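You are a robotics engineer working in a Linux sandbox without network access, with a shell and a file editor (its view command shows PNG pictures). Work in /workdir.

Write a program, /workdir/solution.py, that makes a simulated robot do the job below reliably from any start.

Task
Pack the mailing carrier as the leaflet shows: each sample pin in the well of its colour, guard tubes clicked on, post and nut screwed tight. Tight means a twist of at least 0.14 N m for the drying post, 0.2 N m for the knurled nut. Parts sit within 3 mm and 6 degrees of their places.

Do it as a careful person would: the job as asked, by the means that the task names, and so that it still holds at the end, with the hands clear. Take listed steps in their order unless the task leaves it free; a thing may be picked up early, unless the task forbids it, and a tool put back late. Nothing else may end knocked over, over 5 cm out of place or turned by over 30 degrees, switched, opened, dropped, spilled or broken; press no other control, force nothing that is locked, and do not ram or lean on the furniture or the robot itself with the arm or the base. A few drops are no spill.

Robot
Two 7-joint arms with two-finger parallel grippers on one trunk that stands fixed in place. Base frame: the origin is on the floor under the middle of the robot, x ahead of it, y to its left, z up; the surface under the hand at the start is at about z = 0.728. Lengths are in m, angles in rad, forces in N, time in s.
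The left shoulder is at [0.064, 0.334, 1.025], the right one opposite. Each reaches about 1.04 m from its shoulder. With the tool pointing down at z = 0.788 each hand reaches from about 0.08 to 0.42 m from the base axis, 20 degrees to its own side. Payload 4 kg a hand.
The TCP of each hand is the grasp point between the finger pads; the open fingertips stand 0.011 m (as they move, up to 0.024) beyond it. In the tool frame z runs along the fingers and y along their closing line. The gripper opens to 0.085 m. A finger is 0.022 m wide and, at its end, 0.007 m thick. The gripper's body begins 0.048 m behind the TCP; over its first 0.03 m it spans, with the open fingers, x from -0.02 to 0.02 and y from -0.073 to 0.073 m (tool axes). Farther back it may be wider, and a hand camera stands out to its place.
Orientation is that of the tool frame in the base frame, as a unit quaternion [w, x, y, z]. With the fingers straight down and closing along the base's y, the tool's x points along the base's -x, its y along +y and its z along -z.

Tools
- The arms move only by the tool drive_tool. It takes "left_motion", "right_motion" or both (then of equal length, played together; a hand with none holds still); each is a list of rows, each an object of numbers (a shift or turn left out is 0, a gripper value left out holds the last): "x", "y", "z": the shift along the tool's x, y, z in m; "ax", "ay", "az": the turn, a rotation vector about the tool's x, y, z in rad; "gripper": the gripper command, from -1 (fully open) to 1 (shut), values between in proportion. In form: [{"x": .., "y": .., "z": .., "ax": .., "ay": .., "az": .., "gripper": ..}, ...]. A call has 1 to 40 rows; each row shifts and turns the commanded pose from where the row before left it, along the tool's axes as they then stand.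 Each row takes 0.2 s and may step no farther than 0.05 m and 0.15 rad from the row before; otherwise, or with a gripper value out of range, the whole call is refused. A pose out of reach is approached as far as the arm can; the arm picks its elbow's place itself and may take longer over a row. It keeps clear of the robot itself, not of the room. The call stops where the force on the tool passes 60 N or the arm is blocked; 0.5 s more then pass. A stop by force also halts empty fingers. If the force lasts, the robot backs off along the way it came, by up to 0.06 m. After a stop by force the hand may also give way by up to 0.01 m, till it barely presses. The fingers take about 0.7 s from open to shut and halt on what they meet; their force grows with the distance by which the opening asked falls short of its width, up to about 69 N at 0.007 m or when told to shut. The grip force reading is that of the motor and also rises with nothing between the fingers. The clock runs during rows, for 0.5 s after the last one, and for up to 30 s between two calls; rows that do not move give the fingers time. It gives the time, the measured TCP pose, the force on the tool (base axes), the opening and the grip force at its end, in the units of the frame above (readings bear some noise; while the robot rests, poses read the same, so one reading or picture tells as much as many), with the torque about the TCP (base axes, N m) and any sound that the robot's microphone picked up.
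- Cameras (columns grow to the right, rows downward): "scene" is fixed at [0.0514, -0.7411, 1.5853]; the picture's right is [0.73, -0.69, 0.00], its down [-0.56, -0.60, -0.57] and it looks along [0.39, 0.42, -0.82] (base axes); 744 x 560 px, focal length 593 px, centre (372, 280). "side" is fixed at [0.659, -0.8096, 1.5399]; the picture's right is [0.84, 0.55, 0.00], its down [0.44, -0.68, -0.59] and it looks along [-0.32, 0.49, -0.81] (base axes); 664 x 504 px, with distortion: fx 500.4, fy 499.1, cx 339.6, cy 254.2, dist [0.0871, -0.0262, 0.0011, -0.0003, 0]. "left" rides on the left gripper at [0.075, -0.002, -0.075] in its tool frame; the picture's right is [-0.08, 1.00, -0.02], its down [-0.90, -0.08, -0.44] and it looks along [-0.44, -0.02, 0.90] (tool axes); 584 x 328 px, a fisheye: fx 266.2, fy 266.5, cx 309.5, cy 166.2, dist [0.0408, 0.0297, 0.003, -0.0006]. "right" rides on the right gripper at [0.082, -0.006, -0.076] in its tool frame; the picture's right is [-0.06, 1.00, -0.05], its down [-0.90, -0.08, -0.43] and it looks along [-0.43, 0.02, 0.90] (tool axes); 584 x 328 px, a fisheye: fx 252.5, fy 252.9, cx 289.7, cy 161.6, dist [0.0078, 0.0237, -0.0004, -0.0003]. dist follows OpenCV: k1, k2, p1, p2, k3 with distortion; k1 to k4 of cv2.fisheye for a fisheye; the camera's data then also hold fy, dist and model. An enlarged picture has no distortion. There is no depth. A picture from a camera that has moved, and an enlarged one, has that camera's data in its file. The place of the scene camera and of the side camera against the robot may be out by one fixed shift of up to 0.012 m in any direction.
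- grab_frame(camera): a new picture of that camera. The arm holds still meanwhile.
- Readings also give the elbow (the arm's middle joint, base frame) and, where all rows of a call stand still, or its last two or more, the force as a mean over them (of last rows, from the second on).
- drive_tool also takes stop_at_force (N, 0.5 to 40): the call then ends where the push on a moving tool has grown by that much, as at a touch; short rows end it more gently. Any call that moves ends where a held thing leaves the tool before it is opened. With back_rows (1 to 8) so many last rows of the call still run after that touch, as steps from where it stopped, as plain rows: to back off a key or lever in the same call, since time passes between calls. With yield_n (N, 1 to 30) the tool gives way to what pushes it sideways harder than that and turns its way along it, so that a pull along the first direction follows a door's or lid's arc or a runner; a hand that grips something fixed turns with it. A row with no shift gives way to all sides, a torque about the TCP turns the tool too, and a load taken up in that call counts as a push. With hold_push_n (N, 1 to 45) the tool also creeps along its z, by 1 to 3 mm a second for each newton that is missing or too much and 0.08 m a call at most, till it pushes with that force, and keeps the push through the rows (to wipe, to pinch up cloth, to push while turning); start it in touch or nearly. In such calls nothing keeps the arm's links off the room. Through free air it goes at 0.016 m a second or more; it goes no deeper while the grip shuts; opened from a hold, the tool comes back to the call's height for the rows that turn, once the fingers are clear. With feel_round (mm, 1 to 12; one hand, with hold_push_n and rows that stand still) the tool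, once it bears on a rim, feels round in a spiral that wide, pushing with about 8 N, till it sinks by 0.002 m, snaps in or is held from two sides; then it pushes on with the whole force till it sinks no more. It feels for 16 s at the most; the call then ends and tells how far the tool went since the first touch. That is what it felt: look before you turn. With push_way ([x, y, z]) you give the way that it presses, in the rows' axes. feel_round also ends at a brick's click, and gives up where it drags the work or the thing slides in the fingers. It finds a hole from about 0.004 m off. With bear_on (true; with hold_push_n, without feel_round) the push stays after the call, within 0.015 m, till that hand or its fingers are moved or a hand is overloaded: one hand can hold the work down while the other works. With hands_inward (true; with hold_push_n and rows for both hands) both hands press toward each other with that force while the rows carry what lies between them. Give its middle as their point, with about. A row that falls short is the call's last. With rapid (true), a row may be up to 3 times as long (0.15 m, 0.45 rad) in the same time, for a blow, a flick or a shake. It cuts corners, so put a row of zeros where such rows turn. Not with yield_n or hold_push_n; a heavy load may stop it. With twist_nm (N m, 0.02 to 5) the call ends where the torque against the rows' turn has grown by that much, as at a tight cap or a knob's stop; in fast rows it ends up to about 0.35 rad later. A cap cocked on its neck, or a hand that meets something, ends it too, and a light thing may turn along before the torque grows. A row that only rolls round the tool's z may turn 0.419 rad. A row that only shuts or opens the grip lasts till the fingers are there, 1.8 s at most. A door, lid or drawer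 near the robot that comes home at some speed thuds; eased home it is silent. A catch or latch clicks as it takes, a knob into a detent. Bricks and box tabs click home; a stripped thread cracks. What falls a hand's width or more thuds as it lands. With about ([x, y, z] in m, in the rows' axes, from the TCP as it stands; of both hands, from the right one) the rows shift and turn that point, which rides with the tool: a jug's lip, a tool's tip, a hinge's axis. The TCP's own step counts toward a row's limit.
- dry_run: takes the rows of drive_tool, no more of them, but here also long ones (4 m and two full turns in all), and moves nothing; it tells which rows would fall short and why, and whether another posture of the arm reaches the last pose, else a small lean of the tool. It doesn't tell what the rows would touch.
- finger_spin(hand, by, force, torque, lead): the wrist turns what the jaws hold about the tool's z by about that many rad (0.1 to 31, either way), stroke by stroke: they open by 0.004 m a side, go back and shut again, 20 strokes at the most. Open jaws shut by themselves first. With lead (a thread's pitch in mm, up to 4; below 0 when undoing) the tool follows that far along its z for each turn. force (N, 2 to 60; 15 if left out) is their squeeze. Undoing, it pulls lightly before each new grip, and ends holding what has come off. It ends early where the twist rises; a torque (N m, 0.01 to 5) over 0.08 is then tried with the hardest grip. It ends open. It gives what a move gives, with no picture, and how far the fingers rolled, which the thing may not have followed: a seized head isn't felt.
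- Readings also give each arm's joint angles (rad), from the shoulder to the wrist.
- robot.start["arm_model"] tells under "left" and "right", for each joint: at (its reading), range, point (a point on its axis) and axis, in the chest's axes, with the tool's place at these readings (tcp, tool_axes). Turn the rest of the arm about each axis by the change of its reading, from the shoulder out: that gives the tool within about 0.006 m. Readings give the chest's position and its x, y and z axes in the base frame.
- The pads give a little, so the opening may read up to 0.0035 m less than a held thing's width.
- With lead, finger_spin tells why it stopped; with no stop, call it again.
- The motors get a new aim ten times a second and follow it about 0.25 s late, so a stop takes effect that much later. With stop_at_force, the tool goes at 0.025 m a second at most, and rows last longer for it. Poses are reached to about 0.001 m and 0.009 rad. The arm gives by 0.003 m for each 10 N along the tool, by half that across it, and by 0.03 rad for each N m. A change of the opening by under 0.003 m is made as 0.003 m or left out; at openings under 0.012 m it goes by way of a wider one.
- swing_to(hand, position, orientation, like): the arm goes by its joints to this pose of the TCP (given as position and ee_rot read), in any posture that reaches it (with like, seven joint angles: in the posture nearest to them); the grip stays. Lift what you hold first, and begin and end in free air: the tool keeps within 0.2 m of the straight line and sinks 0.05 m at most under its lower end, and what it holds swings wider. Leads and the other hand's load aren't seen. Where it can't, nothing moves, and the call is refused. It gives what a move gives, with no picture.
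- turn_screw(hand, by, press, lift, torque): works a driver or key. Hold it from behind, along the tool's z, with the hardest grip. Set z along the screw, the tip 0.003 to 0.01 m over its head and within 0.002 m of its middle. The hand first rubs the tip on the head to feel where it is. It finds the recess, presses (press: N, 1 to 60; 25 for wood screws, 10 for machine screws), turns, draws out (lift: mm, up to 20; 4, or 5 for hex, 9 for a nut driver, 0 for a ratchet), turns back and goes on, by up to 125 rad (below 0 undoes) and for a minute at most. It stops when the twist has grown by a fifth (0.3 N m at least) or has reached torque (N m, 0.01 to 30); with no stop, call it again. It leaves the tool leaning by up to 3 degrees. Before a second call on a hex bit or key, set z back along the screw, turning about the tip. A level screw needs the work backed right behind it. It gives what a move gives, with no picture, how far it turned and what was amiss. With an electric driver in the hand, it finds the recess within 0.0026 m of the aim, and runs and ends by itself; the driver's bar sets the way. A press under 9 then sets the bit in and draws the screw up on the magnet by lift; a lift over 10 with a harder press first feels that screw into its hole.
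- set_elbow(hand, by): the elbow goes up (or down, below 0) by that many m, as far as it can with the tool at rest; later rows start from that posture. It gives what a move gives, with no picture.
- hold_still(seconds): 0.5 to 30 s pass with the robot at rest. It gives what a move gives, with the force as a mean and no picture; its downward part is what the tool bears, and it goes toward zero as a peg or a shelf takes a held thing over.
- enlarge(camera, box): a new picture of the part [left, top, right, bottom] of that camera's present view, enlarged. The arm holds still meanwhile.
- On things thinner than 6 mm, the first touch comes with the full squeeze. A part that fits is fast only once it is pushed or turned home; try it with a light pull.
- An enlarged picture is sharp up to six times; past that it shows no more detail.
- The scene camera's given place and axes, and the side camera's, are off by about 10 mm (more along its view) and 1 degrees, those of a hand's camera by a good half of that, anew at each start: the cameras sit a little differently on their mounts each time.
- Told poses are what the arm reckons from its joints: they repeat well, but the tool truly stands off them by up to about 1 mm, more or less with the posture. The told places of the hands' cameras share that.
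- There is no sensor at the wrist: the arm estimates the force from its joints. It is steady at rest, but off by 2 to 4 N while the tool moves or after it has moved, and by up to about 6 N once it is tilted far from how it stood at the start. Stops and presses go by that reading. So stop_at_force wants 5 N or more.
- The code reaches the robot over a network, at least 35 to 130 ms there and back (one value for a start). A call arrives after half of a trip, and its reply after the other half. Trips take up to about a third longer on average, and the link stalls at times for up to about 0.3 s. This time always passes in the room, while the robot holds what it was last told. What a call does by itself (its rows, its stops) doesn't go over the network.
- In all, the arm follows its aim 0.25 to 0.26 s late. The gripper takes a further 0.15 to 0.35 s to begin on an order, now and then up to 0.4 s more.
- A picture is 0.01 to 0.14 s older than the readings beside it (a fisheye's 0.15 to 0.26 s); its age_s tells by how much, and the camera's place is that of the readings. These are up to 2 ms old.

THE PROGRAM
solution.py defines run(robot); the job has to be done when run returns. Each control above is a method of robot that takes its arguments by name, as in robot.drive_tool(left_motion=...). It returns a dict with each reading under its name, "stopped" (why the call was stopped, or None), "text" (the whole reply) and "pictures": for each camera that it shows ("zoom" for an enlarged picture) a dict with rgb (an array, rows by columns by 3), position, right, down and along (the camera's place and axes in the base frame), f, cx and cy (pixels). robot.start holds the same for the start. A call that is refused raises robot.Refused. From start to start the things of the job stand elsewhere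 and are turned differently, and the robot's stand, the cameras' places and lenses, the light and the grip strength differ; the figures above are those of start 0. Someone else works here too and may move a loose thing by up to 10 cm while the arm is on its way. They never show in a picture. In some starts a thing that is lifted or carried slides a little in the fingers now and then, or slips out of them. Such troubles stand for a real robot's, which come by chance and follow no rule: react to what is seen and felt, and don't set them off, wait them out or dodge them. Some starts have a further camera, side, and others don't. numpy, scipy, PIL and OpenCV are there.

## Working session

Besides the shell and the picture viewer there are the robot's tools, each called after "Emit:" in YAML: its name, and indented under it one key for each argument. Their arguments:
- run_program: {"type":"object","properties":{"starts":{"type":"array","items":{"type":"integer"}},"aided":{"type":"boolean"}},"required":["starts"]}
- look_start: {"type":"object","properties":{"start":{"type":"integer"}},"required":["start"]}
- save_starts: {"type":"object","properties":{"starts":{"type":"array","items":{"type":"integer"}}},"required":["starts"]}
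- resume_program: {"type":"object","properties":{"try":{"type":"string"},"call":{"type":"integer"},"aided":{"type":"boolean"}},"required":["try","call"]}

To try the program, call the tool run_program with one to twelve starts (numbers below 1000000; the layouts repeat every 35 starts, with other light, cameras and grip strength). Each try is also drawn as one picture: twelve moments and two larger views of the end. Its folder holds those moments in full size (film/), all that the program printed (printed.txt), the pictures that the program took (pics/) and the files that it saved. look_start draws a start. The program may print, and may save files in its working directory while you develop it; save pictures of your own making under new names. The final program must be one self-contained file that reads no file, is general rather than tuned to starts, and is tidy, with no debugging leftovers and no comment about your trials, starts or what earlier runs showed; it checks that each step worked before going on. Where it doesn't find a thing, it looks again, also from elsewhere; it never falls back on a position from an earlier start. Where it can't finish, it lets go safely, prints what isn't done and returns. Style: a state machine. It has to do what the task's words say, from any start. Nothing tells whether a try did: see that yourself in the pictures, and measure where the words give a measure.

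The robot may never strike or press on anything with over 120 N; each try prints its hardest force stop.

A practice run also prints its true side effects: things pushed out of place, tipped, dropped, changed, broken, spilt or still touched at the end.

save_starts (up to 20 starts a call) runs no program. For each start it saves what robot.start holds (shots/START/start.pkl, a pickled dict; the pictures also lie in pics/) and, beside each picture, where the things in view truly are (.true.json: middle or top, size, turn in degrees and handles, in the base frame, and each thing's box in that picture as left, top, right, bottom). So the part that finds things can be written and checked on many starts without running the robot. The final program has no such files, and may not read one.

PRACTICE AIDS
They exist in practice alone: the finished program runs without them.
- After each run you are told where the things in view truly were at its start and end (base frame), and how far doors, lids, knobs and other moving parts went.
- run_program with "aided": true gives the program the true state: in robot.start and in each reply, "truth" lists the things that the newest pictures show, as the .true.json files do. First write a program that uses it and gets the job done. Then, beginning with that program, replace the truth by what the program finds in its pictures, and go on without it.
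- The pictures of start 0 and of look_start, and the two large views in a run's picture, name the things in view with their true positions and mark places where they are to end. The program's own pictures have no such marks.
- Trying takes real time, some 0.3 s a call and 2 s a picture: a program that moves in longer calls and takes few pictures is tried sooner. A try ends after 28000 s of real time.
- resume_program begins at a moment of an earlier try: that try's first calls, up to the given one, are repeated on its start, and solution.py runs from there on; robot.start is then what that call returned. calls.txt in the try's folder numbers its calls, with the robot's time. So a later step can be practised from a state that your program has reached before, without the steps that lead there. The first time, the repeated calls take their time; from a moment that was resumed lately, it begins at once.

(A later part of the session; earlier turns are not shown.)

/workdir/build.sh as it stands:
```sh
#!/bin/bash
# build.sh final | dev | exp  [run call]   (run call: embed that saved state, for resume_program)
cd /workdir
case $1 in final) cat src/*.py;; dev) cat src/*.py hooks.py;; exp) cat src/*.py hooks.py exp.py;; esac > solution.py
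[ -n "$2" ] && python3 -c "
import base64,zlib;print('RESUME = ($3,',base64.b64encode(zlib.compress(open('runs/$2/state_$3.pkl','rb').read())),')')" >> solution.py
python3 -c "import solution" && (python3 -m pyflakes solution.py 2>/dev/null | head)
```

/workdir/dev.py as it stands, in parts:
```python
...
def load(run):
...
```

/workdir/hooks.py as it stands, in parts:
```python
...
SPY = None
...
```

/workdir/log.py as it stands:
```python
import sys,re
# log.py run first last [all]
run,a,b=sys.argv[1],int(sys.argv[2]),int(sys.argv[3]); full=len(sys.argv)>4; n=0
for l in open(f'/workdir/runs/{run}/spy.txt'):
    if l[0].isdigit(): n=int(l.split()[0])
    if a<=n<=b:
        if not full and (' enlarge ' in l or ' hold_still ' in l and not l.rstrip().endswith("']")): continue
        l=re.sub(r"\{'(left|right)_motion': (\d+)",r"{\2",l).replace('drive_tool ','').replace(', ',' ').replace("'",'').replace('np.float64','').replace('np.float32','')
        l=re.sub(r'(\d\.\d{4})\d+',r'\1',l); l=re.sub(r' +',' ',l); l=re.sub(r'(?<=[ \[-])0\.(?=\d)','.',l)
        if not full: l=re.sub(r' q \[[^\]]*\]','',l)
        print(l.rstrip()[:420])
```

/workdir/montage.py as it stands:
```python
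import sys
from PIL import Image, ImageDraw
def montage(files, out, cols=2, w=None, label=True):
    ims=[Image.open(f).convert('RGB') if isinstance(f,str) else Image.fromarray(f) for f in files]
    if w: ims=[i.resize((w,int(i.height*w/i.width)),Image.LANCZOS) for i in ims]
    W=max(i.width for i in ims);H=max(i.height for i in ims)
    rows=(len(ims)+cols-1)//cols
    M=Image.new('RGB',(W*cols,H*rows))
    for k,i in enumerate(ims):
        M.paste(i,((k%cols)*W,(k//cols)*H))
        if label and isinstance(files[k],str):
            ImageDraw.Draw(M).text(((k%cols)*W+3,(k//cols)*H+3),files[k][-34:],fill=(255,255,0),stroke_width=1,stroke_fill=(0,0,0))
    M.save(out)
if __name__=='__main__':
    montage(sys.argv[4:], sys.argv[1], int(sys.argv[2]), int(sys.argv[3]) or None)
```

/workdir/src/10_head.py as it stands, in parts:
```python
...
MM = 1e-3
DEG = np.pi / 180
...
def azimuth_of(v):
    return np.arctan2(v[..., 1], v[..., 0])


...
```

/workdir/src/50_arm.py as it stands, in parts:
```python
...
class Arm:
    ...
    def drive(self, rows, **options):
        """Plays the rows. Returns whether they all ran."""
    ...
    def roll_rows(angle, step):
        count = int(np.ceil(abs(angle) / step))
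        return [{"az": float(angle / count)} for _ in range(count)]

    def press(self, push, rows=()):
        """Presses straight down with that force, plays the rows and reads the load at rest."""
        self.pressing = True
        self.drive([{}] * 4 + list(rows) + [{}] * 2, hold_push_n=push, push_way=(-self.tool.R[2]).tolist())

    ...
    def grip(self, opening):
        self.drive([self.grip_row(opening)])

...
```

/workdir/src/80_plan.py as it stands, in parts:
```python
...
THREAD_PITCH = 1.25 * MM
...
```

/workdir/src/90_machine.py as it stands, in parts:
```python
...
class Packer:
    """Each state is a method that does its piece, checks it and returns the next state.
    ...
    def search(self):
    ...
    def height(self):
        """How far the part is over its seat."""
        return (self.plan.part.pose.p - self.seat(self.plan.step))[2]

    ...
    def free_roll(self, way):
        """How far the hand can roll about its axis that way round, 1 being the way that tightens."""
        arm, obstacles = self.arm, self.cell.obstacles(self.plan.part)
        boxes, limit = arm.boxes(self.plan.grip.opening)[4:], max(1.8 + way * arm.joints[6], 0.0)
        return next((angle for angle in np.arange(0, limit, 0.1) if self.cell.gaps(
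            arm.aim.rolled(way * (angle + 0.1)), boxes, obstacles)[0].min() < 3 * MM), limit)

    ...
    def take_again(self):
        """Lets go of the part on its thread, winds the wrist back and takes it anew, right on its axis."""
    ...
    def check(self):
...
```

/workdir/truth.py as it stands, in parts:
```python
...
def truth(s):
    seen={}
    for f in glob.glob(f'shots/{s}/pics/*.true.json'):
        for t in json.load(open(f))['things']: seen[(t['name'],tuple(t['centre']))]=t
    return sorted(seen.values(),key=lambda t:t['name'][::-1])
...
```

```bash
cd /workdir && python3 log.py 012_start5 940 1030 all | grep -v "# fit \|enlarge\|hold_still" | sed 's/push_way[^}]*//; s/stopped in row/STOP/; s/(right hand.*//' | cut -c1-200; grep -c heard runs/012_start5/spy.txt
```

```text
940 1343.2 screw/take_again/let_go r {7} p [.6225 -.0588 .8218] F [1.9 .0 .4] M [-.04 .25 .06] w .0369 .2 q [.3 1.0 -.3 1.1 .3 1.1 1.2]
 # fitted post [ .05 -.25 .75] .15 .81 carrier [621.72 -58.84 722.66] 33.77 .61
944 1346.2 screw/take_again r {1} p [.6222 -.0585 .8226] F [1.0 -.3 1.1] M [-.01 .11 -.08] w .0369 .1 q [.3 1.0 -.3 1.1 .3 1.1 1.2]
945 1347.7 screw/take_again/grip r {1} p [.6217 -.0585 .8229] F [1.4 -.3 1.2] M [.13 .25 -.11] w .0245 39.4 q [.3 1.0 -.3 1.1 .3 1.1 1.2]
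946 1349.0 screw/grip r {1} p [.6217 -.0585 .8229] F [1.2 -.6 3.5] M [.13 .27 -.11] w .0245 65.9 q [.3 1.0 -.3 1.1 .3 1.1 1.2]
947 1350.9 screw/press r {6 hold_push_n: 25 } p [.6218 -.0584 .8229] F [-6.9 -4.9 25.2] M [-.01 .5 -.13] w .0245 66.0 q [.3 1.0 -.3 1.1 .3 1.1 1.2]
948 1351.9 screw r {40 twist_nm: .1 hold_push_n: 25} p [.6218 -.0584 .8228] F [-1.3 -.9 2.3] M [.13 .38 .05] w .0245 65.5 q [.3 1.0 -.3 1.1 .3 1.1 1.2] [STOP 2 
951 1355.6 let_go/ease_off/press r {6 hold_push_n: 4 } p [.6219 -.0584 .8228] F [-2.2 -1.1 3.9] M [.1 .39 .04] w .0245 65.6 q [.3 1.0 -.3 1.1 .3 1.1 1.2]
952 1357.9 screw/take_again/let_go r {4} p [.6218 -.0589 .8216] F [1.5 -.6 .7] M [.04 .24 .04] w .0369 .1 q [.3 1.0 -.4 1.1 .4 1.1 1.7]
 # fitted post [ .23 -.15 .48] .12 .76 carrier [621.67 -59.12 722.68] 33.67 .63
956 1364.3 screw/take_again r {1} p [.6219 -.0588 .8215] F [1.2 -.6 .7] M [.03 .24 .04] w .0369 .0 q [.3 1.0 -.4 1.1 .4 1.1 1.7]
957 1366.5 screw/take_again/grip r {1} p [.6214 -.0592 .8213] F [-.3 -.7 -.8] M [.22 .37 .08] w .0245 42.4 q [.3 1.0 -.4 1.1 .4 1.2 1.7]
958 1367.9 screw/grip r {1} p [.6214 -.0592 .8213] F [.7 -.3 -2.9] M [.23 .27 .08] w .0245 66.3 q [.3 1.0 -.4 1.1 .4 1.2 1.7]
959 1369.7 screw/press r {6 hold_push_n: 25 } p [.6214 -.0591 .8212] F [-10.1 -6.7 25.8] M [.09 .63 .1] w .0245 66.0 q [.3 1.0 -.4 1.1 .4 1.2 1.7]
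960 1371.7 screw r {40 twist_nm: .1 hold_push_n: 25} p [.6215 -.059 .8211] F [-2.6 -.3 1.1] M [.04 .14 .08] w .0245 66.8 q [.3 1.0 -.4 1.1 .3 1.1 1.4] [STOP 7 
963 1375.4 let_go/ease_off/press r {6 hold_push_n: 4 } p [.6216 -.059 .8211] F [-4.6 -1.4 4.5] M [.03 .17 .08] w .0245 66.5 q [.3 1.0 -.4 1.1 .3 1.1 1.4]
964 1378.2 screw/take_again/let_go r {3} p [.6222 -.059 .8174] F [1.4 -.8 1.2] M [.06 .29 .22] w .0369 .0 q [.3 1.0 -.4 1.1 .4 1.1 1.8]
 # fitted post [ .31 -.1 .48] .13 .77 carrier [621.58 -58.84 722.58] 33.68 .62
968 1384.8 screw/take_again r {2} p [.6211 -.0588 .8225] F [.9 -1.2 .7] M [.06 .2 .24] w .0369 .0 q [.3 1.0 -.4 1.1 .4 1.2 1.8]
969 1386.2 screw/take_again/grip r {1} p [.6212 -.0588 .8228] F [1.3 -1.2 .7] M [.05 .23 .21] w .0239 39.3 q [.3 1.0 -.4 1.1 .4 1.2 1.8]
970 1387.6 screw/grip r {1} p [.6212 -.0588 .8228] F [1.1 -1.0 .5] M [.03 .21 .2] w .0239 66.4 q [.3 1.0 -.4 1.1 .4 1.2 1.8]
971 1389.4 screw/press r {6 hold_push_n: 25 } p [.6212 -.0587 .8227] F [-8.4 -6.4 25.4] M [-.11 .38 .18] w .0239 65.9 q [.3 1.0 -.4 1.1 .4 1.2 1.8]
972 1398.5 screw r {40 twist_nm: .15 hold_push_n: 25} p [.6227 -.0591 .8198] F [-7.3 -5.9 25.2] M [-.25 .34 .19] w .0236 63.9 q [.5 1.0 .1 1.1 -.1 1.1 -.3]
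975 1402.2 let_go/ease_off/press r {6 hold_push_n: 4 } p [.6228 -.0591 .8198] F [1.2 -1.8 3.8] M [-.11 .09 .17] w .0236 64.2 q [.5 .9 .1 1.1 -.1 1.1 -.3]
976 1405.3 screw/take_again/let_go r {9} p [.6214 -.0583 .818] F [.1 .0 1.2] M [-.02 .23 .14] w .0363 .1 q [.1 1.1 -.8 1.1 .8 1.3 1.3]
 # fitted post [ .06 -.19 .06] .04 .8 carrier [621.7 -58.96 722.62] 33.7 .63
980 1408.4 screw/take_again r {2} p [.6215 -.0591 .8214] F [1.8 .0 .7] M [-.06 .37 -.03] w .0363 .1 q [.1 1.1 -.8 1.1 .8 1.3 1.3]
981 1409.7 screw/take_again/grip r {1} p [.6214 -.0588 .8215] F [2.0 .0 .8] M [-.07 .33 -.03] w .0236 37.0 q [.1 1.1 -.8 1.1 .8 1.3 1.3]
982 1410.7 screw/grip r {1} p [.6214 -.0588 .8215] F [1.9 .0 .6] M [-.08 .31 -.04] w .0236 65.9 q [.1 1.1 -.8 1.1 .8 1.3 1.3]
983 1412.5 screw/press r {6 hold_push_n: 25 } p [.6214 -.0587 .8214] F [-5.7 -4.8 24.2] M [-.24 .54 -.07] w .0236 66.3 q [.1 1.1 -.8 1.1 .8 1.3 1.3]
984 1414.0 screw r {40 twist_nm: .21 hold_push_n: 25} p [.6215 -.0586 .8212] F [-1.0 -1.9 .8] M [.1 .06 -.02] w .0236 65.8 q [.1 1.1 -.8 1.1 .7 1.3 1.2] [STOP 5 
987 1417.8 let_go/ease_off/press r {6 hold_push_n: 4 } p [.6215 -.0586 .8212] F [-3.6 -2.6 4.2] M [.11 .05 -.02] w .0236 65.7 q [.1 1.1 -.8 1.1 .7 1.3 1.2]
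988 1420.0 screw/take_again/let_go r {4} p [.622 -.0588 .8187] F [.7 -.8 .6] M [.04 .14 .21] w .0363 .1 q [.1 1.1 -.9 1.1 .8 1.3 1.8]
 # fitted post [ .29 -.11 -.02] .12 .79 carrier [621.86 -59.04 722.57] 33.72 .61
992 1426.3 screw/take_again r {1} p [.6215 -.0588 .8222] F [.6 -1.2 1.6] M [.18 .18 -.01] w .0363 .1 q [.1 1.1 -.9 1.1 .8 1.3 1.8]
993 1427.6 screw/take_again/grip r {1} p [.6211 -.0592 .8223] F [1.8 -.8 2.1] M [.06 .27 .08] w .0239 42.9 q [.1 1.1 -.9 1.1 .8 1.3 1.8]
994 1428.9 screw/grip r {1} p [.6212 -.0592 .8223] F [1.8 -.7 1.9] M [.08 .25 .09] w .0239 66.4 q [.1 1.1 -.9 1.1 .8 1.3 1.8]
995 1430.8 screw/press r {6 hold_push_n: 25 } p [.6212 -.0591 .8223] F [-6.1 -5.7 25.8] M [-.03 .45 .06] w .0239 66.1 q [.1 1.1 -.9 1.1 .8 1.3 1.8]
996 1437.2 screw r {40 twist_nm: .21 hold_push_n: 25} p [.6221 -.0591 .8202] F [.2 -.9 .6] M [.02 .08 .11] w .0236 64.4 q [.2 1.0 -.6 1.1 .6 1.2 .7] [STOP 21 
999 1441.0 let_go/ease_off/press r {6 hold_push_n: 4 } p [.6221 -.0591 .8202] F [-.6 -1.2 3.2] M [-.01 .14 .12] w .0236 64.2 q [.2 1.0 -.6 1.1 .6 1.2 .7]
1000 1443.0 screw/take_again/let_go r {5} p [.6228 -.0588 .8174] F [.7 -.7 .9] M [.17 .2 .09] w .0363 .1 q [.1 1.2 -1.1 1.1 1.0 1.4 1.6]
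 # fitted post [ .21 -.1 -.4 ] .2 .8 carrier [621.56 -59.03 722.63] 33.69 .61
1004 1449.7 screw/take_again r {2} p [.6212 -.0593 .8222] F [-.4 -.5 .7] M [.14 -.02 .09] w .0363 .0 q [.1 1.2 -1.1 1.1 1.0 1.4 1.6]
1005 1451.1 screw/take_again/grip r {1} p [.6214 -.059 .8225] F [-.5 -1.0 2.7] M [.11 .08 .09] w .0239 42.3 q [.1 1.2 -1.1 1.1 1.0 1.4 1.6]
1006 1452.5 screw/grip r {1} p [.6214 -.059 .8225] F [-.3 -1.1 2.9] M [.13 .08 .09] w .0239 66.4 q [.1 1.2 -1.1 1.1 1.0 1.4 1.6]
1007 1454.3 screw/press r {6 hold_push_n: 25 } p [.6215 -.059 .8222] F [-7.1 -5.2 24.8] M [-.01 .22 .04] w .0236 66.2 q [.1 1.2 -1.0 1.1 1.0 1.4 1.6]
1008 1464.2 screw r {40 twist_nm: .3 hold_push_n: 25} p [.6227 -.0592 .8202] F [-3.6 -3.5 24.7] M [-.17 .37 .04] w .0236 65.5 q [.2 1.0 -.5 1.1 .5 1.2 -.5]
1011 1468.0 let_go/ease_off/press r {6 hold_push_n: 4 } p [.6227 -.0592 .8202] F [3.6 .2 4.3] M [.02 .04 .02] w .0236 65.3 q [.2 1.0 -.5 1.1 .5 1.2 -.5]
1012 1471.4 screw/take_again/let_go r {9} p [.6218 -.0599 .8183] F [1.5 -.5 1.4] M [.14 .26 .13] w .0363 .1 q [.1 1.2 -1.0 1.1 1.0 1.4 1.6]
 # fitted post [ .3 -.09 -.55] .11 .82 carrier [621.71 -59.1 722.4 ] 33.67 .61
1016 1477.8 screw/take_again r {1} p [.6206 -.0585 .8208] F [.4 .3 .8] M [.04 .24 -.04] w .0363 .0 q [.1 1.2 -1.0 1.1 1.0 1.4 1.6]
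1017 1479.0 screw/take_again/grip r {1} p [.6207 -.0586 .8209] F [.5 .1 .8] M [.07 .26 -.04] w .0245 42.6 q [.1 1.2 -1.0 1.1 1.0 1.4 1.6]
1018 1480.4 screw/grip r {1} p [.6207 -.0586 .8209] F [.4 .2 .9] M [.06 .24 -.04] w .0245 66.9 q [.1 1.2 -1.0 1.1 1.0 1.4 1.6]
1019 1482.2 screw/press r {6 hold_push_n: 25 } p [.6207 -.0585 .8208] F [-6.9 -4.8 24.4] M [-.09 .49 -.05] w .0245 66.3 q [.1 1.2 -1.0 1.1 1.0 1.4 1.6]
1020 1497.7 screw r {40 twist_nm: .3 hold_push_n: 25} p [.6236 -.0591 .8188] F [-3.6 -5.2 24.1] M [-.31 .46 .12] w .0245 66.0 q [.2 1.0 -.5 1.1 .5 1.2 -.6]
1023 1501.4 let_go/ease_off/press r {6 hold_push_n: 4 } p [.6236 -.0591 .8188] F [1.7 -1.6 4.1] M [-.18 .17 .09] w .0245 66.0 q [.2 1.0 -.5 1.1 .5 1.2 -.6]
1024 1503.1 screw/check/let_go r {1} p [.6237 -.0591 .8189] F [1.0 .5 .6] M [-.18 .28 .11] w .0369 .1 q [.2 1.0 -.5 1.1 .5 1.2 -.6]
1025 1504.7 screw/check/rise r {5} p [.6214 -.0577 .8668] F [.7 -.6 .5] M [.03 .35 -.05] w .0369 .0 q [.2 1.0 -.5 1.0 .4 1.3 -.6]
 # fitted post [-.06 -.05 -.75] .27 .8 carrier [622.04 -58.71 722.74] 33.8 .63
0
```

```bash
cd /workdir && cat > exp.py <<'E'

def tr():
    return [(t['name'][:6], t.get('middle'), t.get('turn', t.get('turned'))) for t in SPY.truth if 'post' in t['name'] or 'base' in t['name']]
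def screw(self):
    arm = self.arm
    print(SPY.truth[:2])
    while self.height() > 0.3*MM:
        angle = min(self.free_roll(1), (self.height() + 0.0 * MM) / THREAD_PITCH * 2 * np.pi)
        arm.drive([{"z": 1.2 * MM}, *arm.roll_rows(angle, 0.3)])
        self.take_again()
        print('free', round(angle/DEG), round(self.height()/MM,2), tr())
    yaw=azimuth_of(self.cell.carrier.pose.R[:,0])
    for k in range(5):
        arm.grip(0.0); arm.press(25); ms=[arm.moment[2]]
        for i in range(12):
            arm.drive(arm.roll_rows(0.2, 0.06)+[{},{}], hold_push_n=25); ms.append(arm.moment[2])
            if 'heard' in arm.reply['text']: print(arm.reply['text'])
        self.take_again()
        drag=(azimuth_of(self.cell.carrier.pose.R[:,0])-yaw)/DEG
        print('tight', np.array(ms), 'drag', round(drag,1), round(self.height()/MM,2), tr())
        if abs(drag)>10: break
    self.check()
    return None
Packer.screw=screw
E
python3 - <<'E'
import json
print(json.load(open('/workdir/shots/5/pics/000_scene.true.json')) if 0 else open([f for f in __import__('glob').glob('/workdir/shots/5/**/*.true.json',recursive=True)][0]).read()[:600])
E
./build.sh exp 011_start5 848
```

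```text
{"time_s": 0.0, "things": [{"name": "carrier base", "centre": [0.623, -0.06, 0.737], "size": [0.14, 0.14, 0.033], "yaw": 153.0, "tilt": 0, "foot_top_z": [0.721, 0.753], "box": [351, 234, 424, 292]}, {"name": "red sample pin", "centre": [0.323, 0.037, 0.743], "size": [0.022, 0.022, 0.045], "yaw": -90.0, "tilt": 0, "foot_top_z": [0.721, 0.766], "box": [258, 185, 270, 203]}, {"name": "yellow sample pin", "centre": [0.49, -0.096, 0.743], "size": [0.022, 0.022, 0.045], "yaw": 110.0, "tilt": 0, "foot_top_z": [0.721, 0.766], "box": [310, 246, 322, 264]}, {"name": "green sample pin", "centre": [0.457,
```

```bash
cd /workdir && sed -i "s/t.get('middle'), t.get('turn', t.get('turned'))/t['foot_top_z'], t['yaw']/; /print(SPY.truth\[:2\])/d" exp.py && ./build.sh exp 011_start5 848
```

```text
(no output)
```

Emit:
resume_program:
  try: "011_start5"
  call: 848
  aided: true

```text
start 5: the program ran to its end; ended at 1503 s after 185 calls; force stops 0; side effects: the hand isn't clear of mc post; picture: runs/013_start5/film.png
truly, at the start (base frame, m): carrier base middle [0.623, -0.06, 0.737], turned 153.0 degrees; red sample pin middle [0.323, 0.037, 0.743], turned -90.0 degrees; yellow sample pin middle [0.49, -0.096, 0.743], turned 110.0 degrees; green sample pin middle [0.457, 0.164, 0.743], turned -15.0 degrees; blue sample pin middle [0.392, 0.065, 0.743], turned 8.0 degrees; orange sample pin middle [0.528, -0.151, 0.743], turned 173.0 degrees; purple sample pin middle [0.358, -0.112, 0.743], turned 68.0 degrees; carrier cover middle [0.785, -0.201, 0.767], turned 46.0 degrees; sealing washer middle [0.524, -0.195, 0.725], turned -157.0 degrees; guard tube middle [0.642, -0.325, 0.742], turned -61.0 degrees; guard tube middle [0.469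, -0.213, 0.732], turned -31.0 degrees; guard tube middle [0.717, -0.423, 0.732], turned -70.0 degrees; guard tube middle [0.562, -0.311, 0.732], turned -75.0 degrees; guard tube middle [0.726, -0.345, 0.742], turned 36.0 degrees; guard tube middle [0.611, -0.417, 0.732], turned -48.0 degrees; drying post middle [0.501, 0.039, 0.79], turned -106.0 degrees
truly, at the end (base frame, m): carrier base middle [0.622, -0.058, 0.737], turned 145.0 degrees; red sample pin middle [0.663, -0.039, 0.764], turned 122.0 degrees; yellow sample pin middle [0.626, -0.013, 0.764], turned 43.0 degrees; green sample pin middle [0.585, -0.033, 0.764], turned -43.0 degrees; blue sample pin middle [0.582, -0.077, 0.764], turned -140.0 degrees; orange sample pin middle [0.619, -0.103, 0.764], turned 105.0 degrees; purple sample pin middle [0.659, -0.084, 0.764], turned 38.0 degrees; carrier cover middle [0.785, -0.201, 0.767], turned 46.0 degrees; sealing washer middle [0.524, -0.195, 0.725], turned -157.0 degrees; guard tube middle [0.663, -0.039, 0.778], turned -153.0 degrees; guard tube middle [0.659, -0.084, 0.778], turned -166.0 degrees; guard tube middle [0.582, -0.077, 0.778], turned 135.0 degrees; guard tube middle [0.585, -0.033, 0.778], turned -134.0 degrees; guard tube middle [0.619, -0.103, 0.778], turned 178.0 degrees; guard tube middle [0.626, -0.013, 0.778], turned 104.0 degrees; drying post middle [0.622, -0.058, 0.795], turned -35.0 degrees
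free 95 3.87 [('carrie', [0.721, 0.753], 153.0), ('drying', [0.746, 0.854], 119.0)]
free 147 3.37 [('carrie', [0.721, 0.753], 153.0), ('drying', [0.745, 0.854], -29.0)]
free 161 2.95 [('carrie', [0.721, 0.753], 153.0), ('drying', [0.744, 0.853], 169.0)]
free 153 2.33 [('carrie', [0.721, 0.753], 153.0), ('drying', [0.744, 0.853], 17.0)]
free 151 1.97 [('carrie', [0.721, 0.753], 153.0), ('drying', [0.744, 0.852], -133.0)]
free 150 1.54 [('carrie', [0.721, 0.753], 153.0), ('drying', [0.743, 0.852], 78.0)]
free 150 1.07 [('carrie', [0.721, 0.753], 153.0), ('drying', [0.743, 0.851], -69.0)]
free 150 0.55 [('carrie', [0.721, 0.753], 153.0), ('drying', [0.742, 0.851], 143.0)]
free 150 -0.0 [('carrie', [0.721, 0.753], 153.0), ('drying', [0.742, 0.85], -6.0)]
tight [-0.02  0.02  0.08  0.19  0.1   0.18  0.13  0.09  0.08  0.2   0.15  0.    0.14] drag -0.1 -0.61 [('carrie', [0.721, 0.753], 153.0), ('drying', [0.741, 0.85], -142.0)]
tight [-0.1   0.05  0.09  0.01  0.1   0.09  0.06  0.19  0.11  0.13  0.14  0.11  0.13] drag -0.1 -1.02 [('carrie', [0.721, 0.753], 153.0), ('drying', [0.741, 0.849], 80.0)]
tight [ 0.11 -0.07  0.2   0.08  0.16  0.2   0.07  0.26  0.26  0.56  0.4   0.27  0.78] drag -0.7 -1.32 [('carrie', [0.721, 0.753], 153.0), ('drying', [0.74, 0.849], -27.0)]
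tight [-0.15  0.64  0.53  0.21  0.77  0.51  0.43  0.7   0.58  0.82  0.58  0.27  0.86] drag -4.6 -2.13 [('carrie', [0.721, 0.753], 149.0), ('drying', [0.74, 0.849], -31.0)]
tight [-0.01  0.26  0.62  0.28  0.78  0.74  0.52  0.7   0.54  0.28  0.8   0.54  0.66] drag -8.0 -1.54 [('carrie', [0.721, 0.753], 145.0), ('drying', [0.74, 0.849], -35.0)]
the carrier is packed
sim 1502.2 calls 1033 real 512 {'hold_still': 15, 'enlarge': 41, 'drive_tool': 437} cpu 21
```

```bash
cd /workdir && for s in 0 1 2 5 10 11; do echo start $s; grep -h "fitted pin\|fitted tube\|inserted tube\|snap" runs/011_start$s/spy.txt | sed 's/.*hold_push_n.: \([0-9]*\).*snap.*/snap \1/; s/   # //' | cut -c1-100 | awk '{printf "%s\n",$0}' | sed 's/  */ /g' | head -24; done | head -150 | paste - - | column -t -s$'\t' | cut -c1-200; python3 - <<'E'
import json,glob
for s in (0,1,2,5,10,11):
    T=json.load(open(glob.glob(f'/workdir/shots/{s}/**/*scene.true.json',recursive=True)[0]))['things']
    print(s,[(t['name'][:9],t['size'],t['foot_top_z']) for t in T if t['name'] in('carrier base','drying post')], [(t['size'],t['foot_top_z']) for t in T if 'tube' in t['name']][:2])
E
```

```text
0 [('carrier b', [0.142, 0.142, 0.033], [0.728, 0.761]), ('drying po', [0.025, 0.025, 0.11], [0.743, 0.852])] [([0.023, 0.023, 0.034], [0.728, 0.75]), ([0.023, 0.023, 0.034], [0.728, 0.75])]
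1 [('carrier b', [0.148, 0.148, 0.034], [0.739, 0.773]), ('drying po', [0.026, 0.026, 0.114], [0.754, 0.869])] [([0.024, 0.024, 0.035], [0.739, 0.762]), ([0.024, 0.024, 0.035], [0.739, 0.762])]
2 [('carrier b', [0.139, 0.139, 0.032], [0.736, 0.768]), ('drying po', [0.024, 0.024, 0.107], [0.751, 0.858])] [([0.022, 0.022, 0.033], [0.736, 0.758]), ([0.022, 0.022, 0.033], [0.736, 0.758])]
5 [('carrier b', [0.14, 0.14, 0.033], [0.721, 0.753]), ('drying po', [0.024, 0.024, 0.109], [0.736, 0.844])] [([0.022, 0.022, 0.034], [0.731, 0.754]), ([0.022, 0.022, 0.034], [0.716, 0.748])]
10 [('carrier b', [0.14, 0.14, 0.033], [0.729, 0.762]), ('drying po', [0.024, 0.024, 0.108], [0.744, 0.852])] [([0.022, 0.022, 0.034], [0.74, 0.762]), ([0.022, 0.022, 0.034], [0.729, 0.751])]
11 [('carrier b', [0.141, 0.141, 0.033], [0.733, 0.766]), ('drying po', [0.024, 0.024, 0.109], [0.748, 0.857])] [([0.023, 0.023, 0.034], [0.744, 0.767]), ([0.023, 0.023, 0.034], [0.733, 0.756])]bash: column: command not found
```

```bash
cd /workdir && python3 - <<'E'
import re,pickle,numpy as np
for s in (0,1,2,5,10,11):
    ex=pickle.load(open(f'runs/011_start{s}/pics.pkl','rb'))[1]
    out=[]
    for l in open(f'runs/011_start{s}/spy.txt'):
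        m=re.search(r'# (fitted|inserted) (pin|tube) (.*)',l)
        if m:
            v=[float(x) for x in re.findall(r'-?\d+\.\d*',m.group(3))]
            if m.group(1)=='fitted': out.append(f"{m.group(2)[0].upper()}{v[2]:.1f}@{v[7]-ex['table']*1e3:.1f}({v[9]:.2f}){arm};")
            else: out.append(f"i{v[2]:.1f}")
        elif l[0].isdigit():
            w=l.split(); arm=w[4] if len(w)>4 else '?'
            if 'snap' in l: out.append('s'+(re.findall(r"hold_push_n': (\d+)",l) or ['-'])[0])
    print(s,'table',round(ex['table']*1e3,1),'scale',round(ex['scale'],3),' '.join(out))
E
```

```text
0 table 727.3 scale 1.008 i0.3 P0.5@-0.4(0.79)r; i0.1 P0.2@-0.1(0.73)r; i0.1 P0.3@-0.3(0.73)r; i7.1 i0.2 P0.3@-0.3(0.73)r; i0.1 P-0.1@0.2(0.74)r; i7.5 i-0.2 P-0.3@0.2(0.73)r; i5.2 s- i1.0 T1.5@-0.1(0.71)r; i5.2 i1.7 s14 T1.3@0.1(0.70)r; i1.1 s14 T0.7@0.8(0.61)r; s- i0.7 T0.8@0.2(0.69)r; s- i4.2 i0.2 T0.5@0.9(0.71)l;
1 table 739.3 scale 1.05 i0.2 P0.2@-0.1(0.82)r; i-0.0 P0.2@-0.3(0.76)r; i0.1 P0.1@-0.1(0.74)r; i0.0 P0.2@-0.0(0.78)r; i7.4 i0.3 P-0.1@0.3(0.73)r; i8.0 i-0.2 P-0.2@-0.2(0.75)l; i2.2 s14 T1.3@-0.3(0.69)r; i2.0 s22 T1.0@0.5(0.65)r; i1.8 s22 T1.0@0.2(0.72)r; i5.3 i1.4 s14 T1.1@0.5(0.72)r; i1.2 s22 T0.5@0.9(0.70)r; i1.0 s22 T0.1@1.3(0.71)r;
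2 table 736.1 scale 0.984 i-0.1 P0.3@-0.1(0.84)l; i7.8 i-0.0 P0.8@0.1(0.76)r; i-0.2 P0.2@0.0(0.73)l; i-0.2 P0.2@-0.1(0.73)l; i0.2 P0.2@0.1(0.69)l; i-0.4 P0.1@0.3(0.69)r; i2.4 s30 T1.5@0.3(0.64)r; i1.9 s30 T1.1@0.4(0.68)l; i1.8 s30 T1.4@0.6(0.64)r; i1.7 s22 T1.0@1.1(0.64)r; i1.8 s30 T1.3@0.1(0.60)r; i1.2 s30 T0.7@1.1(0.64)r;
5 table 721.4 scale 0.998 i-0.2 P0.2@0.5(0.78)r; i7.8 i0.1 P-0.0@0.5(0.71)r; i0.4 P0.4@0.3(0.75)r; i7.0 i7.0 i6.8 i7.1 i-0.1 P-0.3@0.8(0.70)r; i7.2 i0.4 P-0.2@0.7(0.72)r; i-0.2 P-0.1@1.0(0.66)r; i1.8 s38 T1.1@0.8(0.64)r; i1.6 s38 T1.1@0.8(0.69)r; i1.9 s38 T0.9@0.8(0.66)r; i1.9 s38 T1.2@0.9(0.67)r; i1.6 s38 T1.1@0.1(0.68)l; i1.4 s38 T0.8@1.3(0.63)r;
10 table 729.5 scale 0.995 i7.2 i6.8 i0.3 P-0.1@-0.1(0.83)r; i7.2 i6.9 i6.9 i-0.2 P-0.2@-0.1(0.80)r; i0.2 P0.6@0.6(0.75)l; i-0.3 P0.4@1.0(0.76)l; i-0.1 P0.1@1.1(0.71)l; i-0.1 P0.1@0.2(0.73)r; i1.9 s30 T1.1@1.1(0.71)l; i1.5 s22 T1.1@0.1(0.67)r; i1.7 s22 T1.1@0.2(0.70)r; i1.9 s30 T0.4@1.2(0.68)l; i1.5 s22 T0.8@1.5(0.73)l;
11 table 733.8 scale 1.002 i0.0 P0.5@-0.2(0.78)r; i0.1 P0.3@-0.0(0.84)r; i0.2 P0.1@-0.4(0.77)l; i0.2 P0.2@-0.2(0.74)l; i0.5 P0.6@-0.6(0.74)l; i-0.2 P-0.2@0.3(0.75)r; i2.3 s14 T1.5@0.1(0.66)r; i2.0 s22 T1.2@0.5(0.69)r; i1.6 s14 T0.8@0.2(0.56)l; i2.0 s22 T1.3@0.5(0.68)r; i1.9 s22 T1.3@0.6(0.67)r; s- i0.2 T0.6@1.1(0.67)r;
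```

```bash
cd /workdir && python3 log.py 011_start2 736 765 | sed 's/F \[.*w /w /' | cut -c1-200; echo; python3 log.py 011_start10 868 895 | sed 's/F \[.*w /w /' | cut -c1-200; cat showfits.py
```

```text
 # plan tube None [ 665. -171. 757.] [ .68 -.73 0. ] right tilt 0 w 45 cost 1.2 23.0 to [.474 -.138 .765] cpu 2.48
 # plan tube None [ 671. -222. 757.] [ .91 -.42 -0. ] right tilt 0 w 45 cost 1.2 23.1 to [.474 -.138 .765] cpu 2.31
738 1132.7 inspect/look_down/travel r {5} p [.6189 -.1737 .9417] w .0851 .0
 # scan pic 273 gone [(tu (665 -171 757) .66)] new [(tu (670 -168 748) .67)] missing 0
 # plan tube None [ 670. -168. 748.] [ .68 -.73 -0. ] right tilt 0 w 45 cost 1.4 23.1 to [.474 -.138 .765] cpu 2.35
 # plan tube None [ 671. -223. 756.] [ .9 -.44 0. ] right tilt 0 w 45 cost 1.2 23.0 to [.474 -.138 .765] cpu 2.21
741 1141.2 inspect/look_down/travel r {2} p [.6247 -.2212 .9411] w .0851 .0
 # scan pic 274 gone [(tu (670 -168 748) .67)] new [(tu (670 -170 756) .55)] missing 0
 # plan tube None [ 670. -170. 756.] [ .69 -.73 0. ] right tilt 0 w 45 cost 1.1 22.9 to [.474 -.138 .765] cpu 2.28
 # plan tube None [ 671. -223. 757.] [ .91 -.42 -0. ] right tilt 0 w 45 cost 1.1 23.0 to [.474 -.138 .765] cpu 2.2
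 # STATE approach
744 1151.0 state/approach/travel r {9} p [.6701 -.1714 .8434] w .0451 .0
 # fit approach pic 275 sup .3 shown 1.0 moved [-1.52 -.87 -2.23] deg .14
 # fit approach pic 275 sup .44 shown 1.0 moved [-1.62 -1.12 -5.41] deg 2.4
 # SETBACK the tube is not where it was
 # STATE recover
747 1153.9 state/recover/rise r {4} p [.6698 -.1704 .8831] w .0451 .1
748 1155.8 visit/look_down/travel r {6} p [.6393 -.1999 1.0694] w .0848 .0
 # scan pic 276 gone [(tu (670 -170 756) .0)] new [(tu (670 -168 751) .63)] missing 0
 # plan tube None [ 670. -168. 750.] [ .68 -.74 -0. ] right tilt 0 w 45 cost 1.4 23.3 to [.474 -.138 .765] cpu 2.43
 # plan tube None [ 671. -222. 757.] [ .9 -.43 -0. ] right tilt 0 w 45 cost 1.3 23.2 to [.474 -.138 .765] cpu 2.41
754 1170.0 inspect/look_down/travel r {6} p [.4608 -.1818 .941] w .0851 .0
 # plan tube None [ 670. -168. 750.] [ .68 -.74 -0. ] right tilt 0 w 45 cost 1.4 23.2 to [.474 -.138 .765] cpu 2.3
 # plan tube None [ 671. -222. 757.] [ .9 -.43 -0. ] right tilt 0 w 45 cost 1.2 23.1 to [.474 -.138 .765] cpu 2.24
757 1179.7 inspect/look_down/travel r {6} p [.6311 -.2455 .9412] w .0851 .1
 # plan tube None [ 671. -223. 756.] [ .91 -.42 -0. ] right tilt 0 w 45 cost 1.3 23.1 to [.474 -.138 .765] cpu 2.3
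 # plan tube None [ 670. -169. 751.] [ .68 -.74 0. ] right tilt 0 w 45 cost 1.3 23.2 to [.474 -.138 .765] cpu 2.3
 # STATE approach
760 1190.1 state/approach/travel r {8} p [.6708 -.2234 .8435] w .0451 .1
 # fit approach pic 282 sup .89 shown 1.0 moved [.32 .37 1.24] deg .38
 # plan tube None [ 671. -222. 758.] [ .91 -.42 0. ] right tilt 0 w 45 cost 1.1 22.9 to [.474 -.138 .765] cpu 2.32
763 1194.6 take/travel r {1} p [.6717 -.2228 .8448] w .0448 .1
764 1195.9 take r {3} p [.6717 -.2229 .8051] w .0451 .0

 # fit measure_fitted pic 295 sup .91 shown 1.0 moved [ .36 -.04 .85] deg .3
 # fitted tube [ .27 -.03 .85] .3 .91 carrier [490.66 -28.69 730.99] 55.29 .73
 # plan tube None [292. 289. 740.] [-.01 1. 0. ] right tilt 0 w 34 cost 1.1 22.8 to [.347 .049 .757] cpu 2.22
869 1241.6 look_down/travel/park l {16} p [.315 .4478 1.0608] w .0344 .1
870 1245.2 inspect/look_down/travel r {15} p [.3546 .0244 .9358] w .0851 .0
871 1246.3 inspect/look_down/travel set_elbow r {by: .3} p [.3553 .0242 .9364] w 1]
 # plan tube None [292. 289. 740.] [-.01 1. 0. ] right tilt 0 w 34 cost .8 22.6 to [.338 .001 .759] cpu 2.12
874 1251.3 inspect/look_down/travel r {2} p [.3444 -.0241 .9364] w .0851 .0
875 1252.2 inspect/look_down/travel set_elbow r {by: .3} p [.3447 -.0239 .9361] w 1]
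 # plan tube None [292. 289. 740.] [-.01 1. 0. ] right tilt 0 w 34 cost .8 22.6 to [.338 .001 .759] cpu 2.26
878 1258.8 inspect/look_down/travel r {8} p [.2938 .2628 .9351] w .0851 .0
 # scan pic 298 gone [] new [(tu (298 306 752) .56)] missing 0
 # plan tube None [298. 306. 752.] [0. 0. 1.] right tilt 0 w 34 cost 1.2 1.9 to [.446 -.025 .807] cpu .32
 # STATE approach
881 1264.3 state/approach/travel r {3} p [.2978 .3064 .8427] w .034 .0
 # fit approach pic 299 sup .32 shown 1.0 moved [-1.07 1.23 2.72] deg .0
 # fit approach pic 299 sup .38 shown 1.0 moved [-1.19 -1.12 -4.07] deg .0
 # SETBACK the tube is not where it was
 # STATE recover
884 1267.7 state/recover/rise r {4} p [.2982 .3066 .8818] w .034 .1
 # plan tube None [294. 289. 736.] [ .01 1. -0. ] right tilt 19 w 34 cost 2.9 25.0 to [.301 -.001 .763] cpu 2.03
885 1272.1 inspect/look_down/travel r {9} p [.3199 -.0183 .9359] w .0851 .2
886 1273.3 inspect/look_down/travel set_elbow r {by: .3} p [.3213 -.018 .9358] w 1]
 # scan pic 300 gone [(tu (298 306 752) .0)] new [] missing 0
 # plan tube None [294. 289. 736.] [ .01 1. -0. ] right tilt 0 w 34 cost .8 22.6 to [.338 .001 .759] cpu 2.12
889 1278.3 inspect/look_down/travel r {1} p [.3572 -.0182 .9361] w .0851 .1
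890 1279.7 inspect/look_down/travel set_elbow r {by: .3} p [.357 -.0184 .9362] w 1]
 # plan tube None [294. 289. 736.] [ .01 1. -0. ] right tilt 0 w 34 cost .8 22.6 to [.338 .001 .759] cpu 2.11
893 1286.0 inspect/look_down/travel r {8} p [.3075 .2669 .9363] w .0851 .0
 # scan pic 302 gone [] new [(tu (294 309 747) .58)] missing 0
 # plan tube None [294. 309. 747.] [ .05 -.02 1. ] right tilt 1 w 34 cost 1.4 2.0 to [.446 -.025 .807] cpu .36
 # STATE approach
# showfits.py run out n1 n2 ... : pictures with their last fit drawn
exec(open('/workdir/dev.py').read())
run=sys.argv[1]; pics,x=load('/workdir/runs/'+run); byn={p.n:p for p in pics}
ims=[]
for a in sys.argv[3:]:
    raw=a.endswith('r'); n=int(a.rstrip('r')); p=byn[n]
    fs=[f for f in x['fits'] if f['n']==n and not raw]
    items=[]; t=f"{n} {p.meta['by'][-1]}"
    if fs:
        f=max(fs,key=lambda f:f['support']); t+=f" {f['support']:.2f}"
        items=[(Shape(*[Lathe(*l,scale=1.0) for l in f['lathes']]),Pose(*f['pose']))]
    ims.append(draw(p,items,t))
cols=min(len(ims),int(sys.argv[2])); montage(ims,'/workdir/tmp/fits.png',cols,1320//cols if cols>2 else 560)
```

```bash
cd /workdir && cat dev.py && python3 showfits.py 011_start2 3 273r 275r 275 && cp tmp/fits.png tmp/a.png && python3 showfits.py 011_start10 3 298r 299r 299 && python3 -c "
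import cv2,numpy as np
cv2.imwrite('/workdir/tmp/fits.png',np.vstack([cv2.imread('/workdir/tmp/a.png'),cv2.imread('/workdir/tmp/fits.png')]))"
```

```text
import glob, pickle, sys, time
for _f in sorted(glob.glob('/workdir/src/*.py')): exec(compile(open(_f).read(), _f, 'exec'))
from montage import montage
np.set_printoptions(precision=3,suppress=True,linewidth=200)
def draw(pic, items, text='', up=1):
    im=cv2.resize((255*(pic.rgb/255.)**0.7).astype(np.uint8),None,fx=up,fy=up,interpolation=cv2.INTER_CUBIC)
    for shape,pose in items:
        fin=max(0.3*MM/pic.pixel_size(pose.p),1.5)
        m=match_edges(pic,shape,pose,(),fin)
        if m is None: continue
        for u,o,d in zip(pic.pixels(m[0]),m[2],m[3]):
            cv2.circle(im,tuple(np.round(((u+.5)*up-.5)*16).astype(int).tolist()),14,(0,255,0) if d>0 and abs(o)<0.6 else (255,0,255),-1,cv2.LINE_AA,4)
    cv2.putText(im,text,(5,24),0,0.8,(0,0,0),4); cv2.putText(im,text,(5,24),0,0.8,(255,255,0),2)
    return im
from PIL import Image
import os
def load(run):
    if isinstance(run,int): run='/workdir/runs/'+('006_start1' if run==1 else f'007_start{run}')
    P,extra=pickle.load(open(run+'/pics.pkl','rb'))
    files=sorted(glob.glob(run+'/pics/*_zoom.png'),key=lambda f:int(os.path.basename(f).split('_')[0]))
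    out=[]
    for m in P:
        if m['n']>len(files): break
        d=dict(m['data']); d['rgb']=np.array(Image.open(files[m['n']-1]).convert('RGB'))
        cam,tool=Pose(*m['cam']),Pose(*m['tool'])
        pic=Picture(d,cam,tool,hand_boxes(m['opening'],tool.inward(cam.p))[:9]); pic.meta=m; pic.n=m['n']; pic.file=files[m['n']-1]
        out.append(pic)
    return out,extra
def draw_map(x, size=520):
    B=x['base'][0]; im=np.zeros((size,size,3),np.uint8); k=size*1.0
    uv=lambda p:(int(size*.43-(p[1]-B[1])*k),int(size*.5-(p[0]-B[0])*k))
    for p in x['sheet']: cv2.circle(im,uv(p),0,(120,0,120),-1)
    pts=x['edges']
    for p in pts[np.argsort(pts[:,2])]:
        h=(p[2]-B[2])*1e3
        col=(60,60,60) if h<-8 else (160,160,160) if h<4 else (0,120,255) if h<12.5 else (0,255,255) if h<22 else (0,255,0) if h<50 else (255,255,0) if h<120 else (255,120,0) if h<200 else (255,0,0)
        cv2.circle(im,uv(p),1,col,-1)
    for kind,well,p,R in x['parts']+[('base',None,*x['base'])]:
        sh=SHAPES.get(kind,SHAPES['pin']).scaled(x['scale'])
        cv2.polylines(im,[cv2.convexHull(np.array([uv(q) for q in Pose(p,R).outward(sh.skin)]))],True,(255,255,255),1)
        cv2.putText(im,kind[0]+('' if well is None else str(well)),uv(p+[0,-.018,0]),0,.4,(255,150,150),1)
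    return im
```

View /workdir/tmp/fits.png

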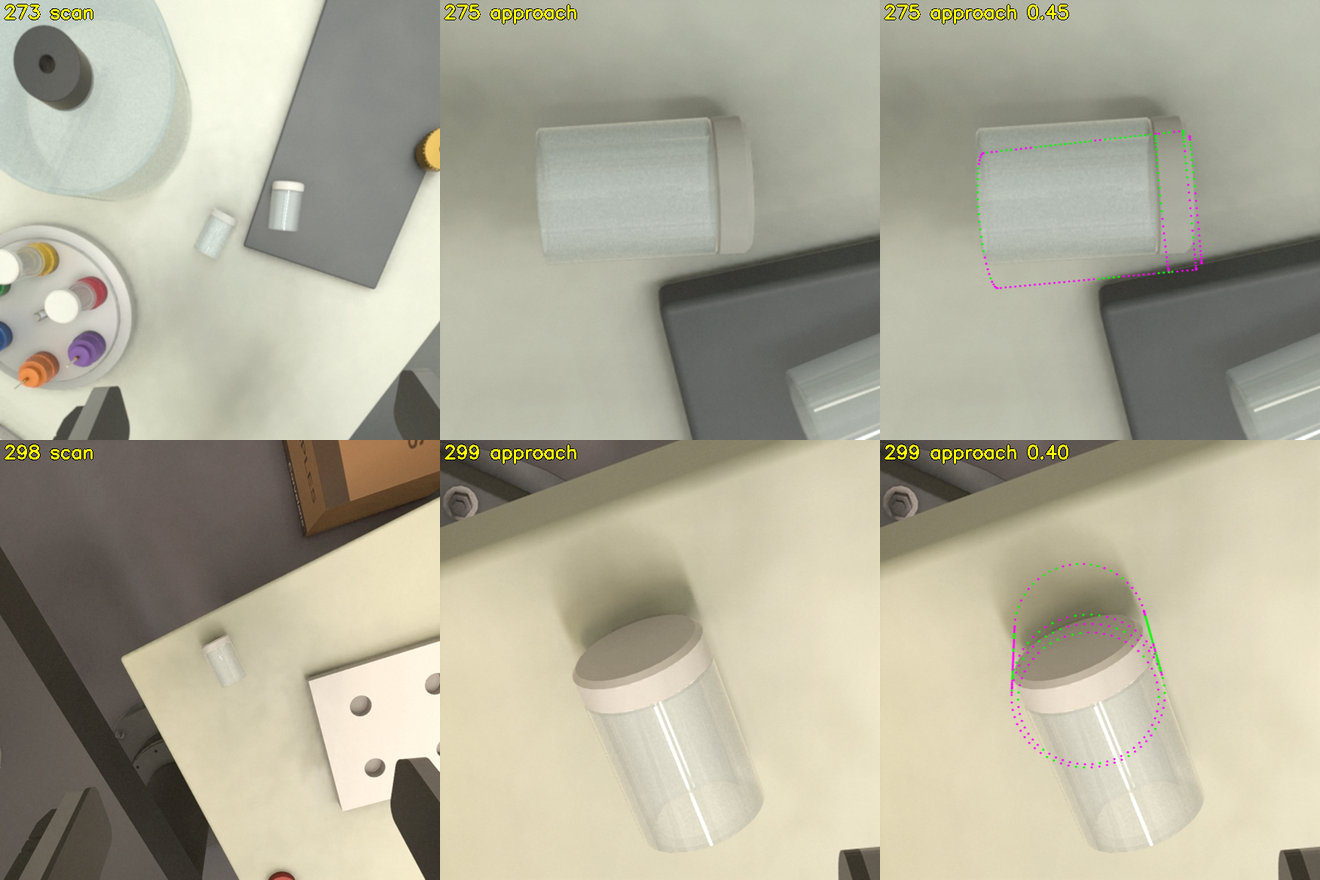

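```bash
cd /workdir && python3 log.py 011_start0 786 808 all | grep -v "# fit \|enlarge\|hold_still" | sed 's/F \[.*w /w /' | cut -c1-420; echo; python3 log.py 011_start10 655 676 all | grep -v "# fit \|enlarge\|hold_still" | sed 's/M \[.*\] w /w /' | cut -c1-420
```

```text
786 1108.7 inspect/look_down/travel set_elbow r {by: .3} p [.2777 -.5744 .9271] w 1]
 # plan tube None [ 316. -526. 735.] [ .32 -.95 -0. ] right tilt -22 w 35 cost 1.6 15.4 to [.347 -.188 .755] cpu .03
 # STATE approach
789 1115.6 state/approach/travel r {17} p [.3177 -.5357 .8214] w .0348 .0 q [-.2 .8 .9 1.9 -.7 1.3 .3]
790 1118.1 state/approach/travel set_elbow r {by: .3} p [.318 -.536 .8218] w 1]
 # plan tube None [ 315. -525. 738.] [ .31 -.95 0. ] right tilt -22 w 35 cost 1.5 15.4 to [.347 -.188 .755] cpu .1
793 1120.3 take/travel r {1} p [.3185 -.5348 .8253] w .0348 .1 q [-.8 .6 .1 1.9 -.2 1.0 -.3]
794 1121.5 take r {3} p [.3176 -.5347 .7846] w .0348 .1 q [-.8 .7 .1 1.9 -.2 .9 -.2]
797 1124.7 take r {7 stop_at_force: 7} p [.3184 -.5353 .7554] w .0348 .1 q [-.8 .8 .1 1.9 -.3 .8 -.2]
798 1126.6 take/grip r {1} p [.3183 -.5353 .7554] w .022 33.2 q [-.8 .8 .1 1.9 -.3 .8 -.2]
799 1128.0 carry/rise r {4} p [.3182 -.535 .7955] w .022 33.0 q [-.8 .7 .1 1.9 -.3 .9 -.2]
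 # plan tube None [ 315. -526. 778.] [ .31 -.95 0. ] right tilt -22 w 35 cost 1.5 15.5 to [.346 -.187 .754] cpu .01
802 1135.6 carry/travel r {24} p [.3714 -.1869 .7953] w 23: the arm would meet the robots body; short by .014 m and .122 rad)"]
803 1137.6 travel/rise r {7} p [.3717 -.1861 .987] w .022 33.4 q [1.7 .3 .6 2.2 .9 1.0 -2.4]
804 swing_to REFUSED it found no way there; nothing moved
 # SETBACK swing_to was refused: it found no way there; nothing moved
 # STATE recover
805 1139.1 carry/rise r {4} p [.3712 -.1846 1.0274] w .022 33.7 q [1.7 .2 .6 2.2 .9 1.2 -2.3]
 # plan tube None [ 383. -193. 1014.] [ .17 -.16 .97] None cpu .01
808 1145.8 carry/travel r {24} p [.3215 -.0154 .8415] w 18: the arm would meet the robots body; short by .016 m and .052 rad)"]

655 881.3 state/approach/travel r {18} p [.3053 -.2524 .8362] F [-.2 .1 2.4] w .034 .0 q [.5 .6 .6 2.1 -.6 1.1 .1]
656 882.8 state/approach/travel set_elbow r {by: .3} p [.3058 -.2525 .8365] F [-.8 .6 1.7] w .034 .1 q [.2 .6 .3 2.1 -.4 1.0 -.1] [right hand out of reach approached as far as the arm can: row 1]
 # plan tube None [ 295. -248. 752.] [ .92 -.4 0. ] right tilt -29 w 34 cost 2.0 13.4 to [.323 -.001 .759] cpu .37
659 885.8 take/travel r {1} p [.3056 -.2528 .8374] F [-1.5 .5 2.2] w .034 .2 q [.2 .6 .3 2.1 -.4 1.1 -.1]
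660 886.9 take r {3} p [.3059 -.2525 .7978] F [-.8 .8 2.4] w .034 .0 q [.2 .7 .3 2.1 -.4 .9 -.0]
663 890.0 take r {7 stop_at_force: 7} p [.3062 -.2527 .7678] F [1.0 -.6 1.0] w .034 .2 q [.2 .7 .2 2.1 -.5 .9 -.0]
664 891.9 take/grip r {1} p [.3062 -.2527 .7677] F [.9 -.5 1.1] w .022 17.5 q [.2 .7 .2 2.1 -.5 .9 -.0]
665 893.2 carry/rise r {4} p [.3061 -.2529 .8085] F [-.3 1.2 1.1] w .022 17.3 q [.2 .6 .3 2.1 -.4 1.0 -.1]
 # plan tube None [ 295. -248. 791.] [ .92 -.4 -0. ] right tilt -29 w 34 cost 2.0 13.4 to [.322 -.001 .758] cpu .09
668 902.7 carry/travel r {15} p [.3304 .0024 .792] F [2.9 .8 2.3] w .022 17.6 q [.8 1.4 -1.1 2.1 1.8 2.0 -3.1] [right hand out of reach approached as far as the arm can: row 15 (row 15: joint 6 7 at its end (1 is at the shoulder); short by .01 m and .07 rad)]
669 904.6 travel/rise r {7} p [.3303 .0018 .9899] F [4.4 1.9 2.0] w .022 17.5 q [.8 .7 -1.0 2.1 1.4 1.7 -2.6]
670 907.9 carry/travel/swing swing_to r {position: [.3224 -.0010 .9895]} p [.3224 -.0008 .9892] F [2.6 -.1 3.0] w .022 17.6 q [1.6 .4 -.0 2.1 1.2 1.2 -2.5]
671 909.7 carry/travel r {7} p [.3225 -.0015 .8328] F [3.7 -.5 3.1] w .022 17.6 q [1.6 .9 .0 2.2 1.4 1.1 -3.1] ["right hand out of reach approached as far as the arm can: row 6 (row 6: the arm would meet the robots body; short by .016 m and .0 rad)"]
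 # SETBACK the arm did not get to its goal
 # STATE recover
672 911.0 state/recover/rise r {4} p [.3224 -.0015 .8728] F [4.8 .3 2.8] w .022 17.0 q [1.6 .8 .0 2.2 1.4 1.1 -2.9]
673 912.4 carry/rise r {4} p [.3223 -.0017 .913] F [3.3 2.0 3.4] w .022 17.5 q [1.6 .6 .0 2.2 1.3 1.1 -2.8]
 # plan tube None [339. -2. 900.] [ 0. -0. 1.] right tilt 61 w 34 cost 2.0 13.4 to [.322 -.001 .759] cpu .1
676 921.1 carry/travel r {26} p [.3103 .032 .7982] F [3.7 1.0 3.4] w .022 17.2 q [.9 1.4 -1.1 2.1 1.8 2.1 -3.1] [right hand out of reach approached as far as the arm can: row 25 (row 25: joint 6 7 at its end (1 is at the shoulder); short by .011 m and .035 rad)]
```

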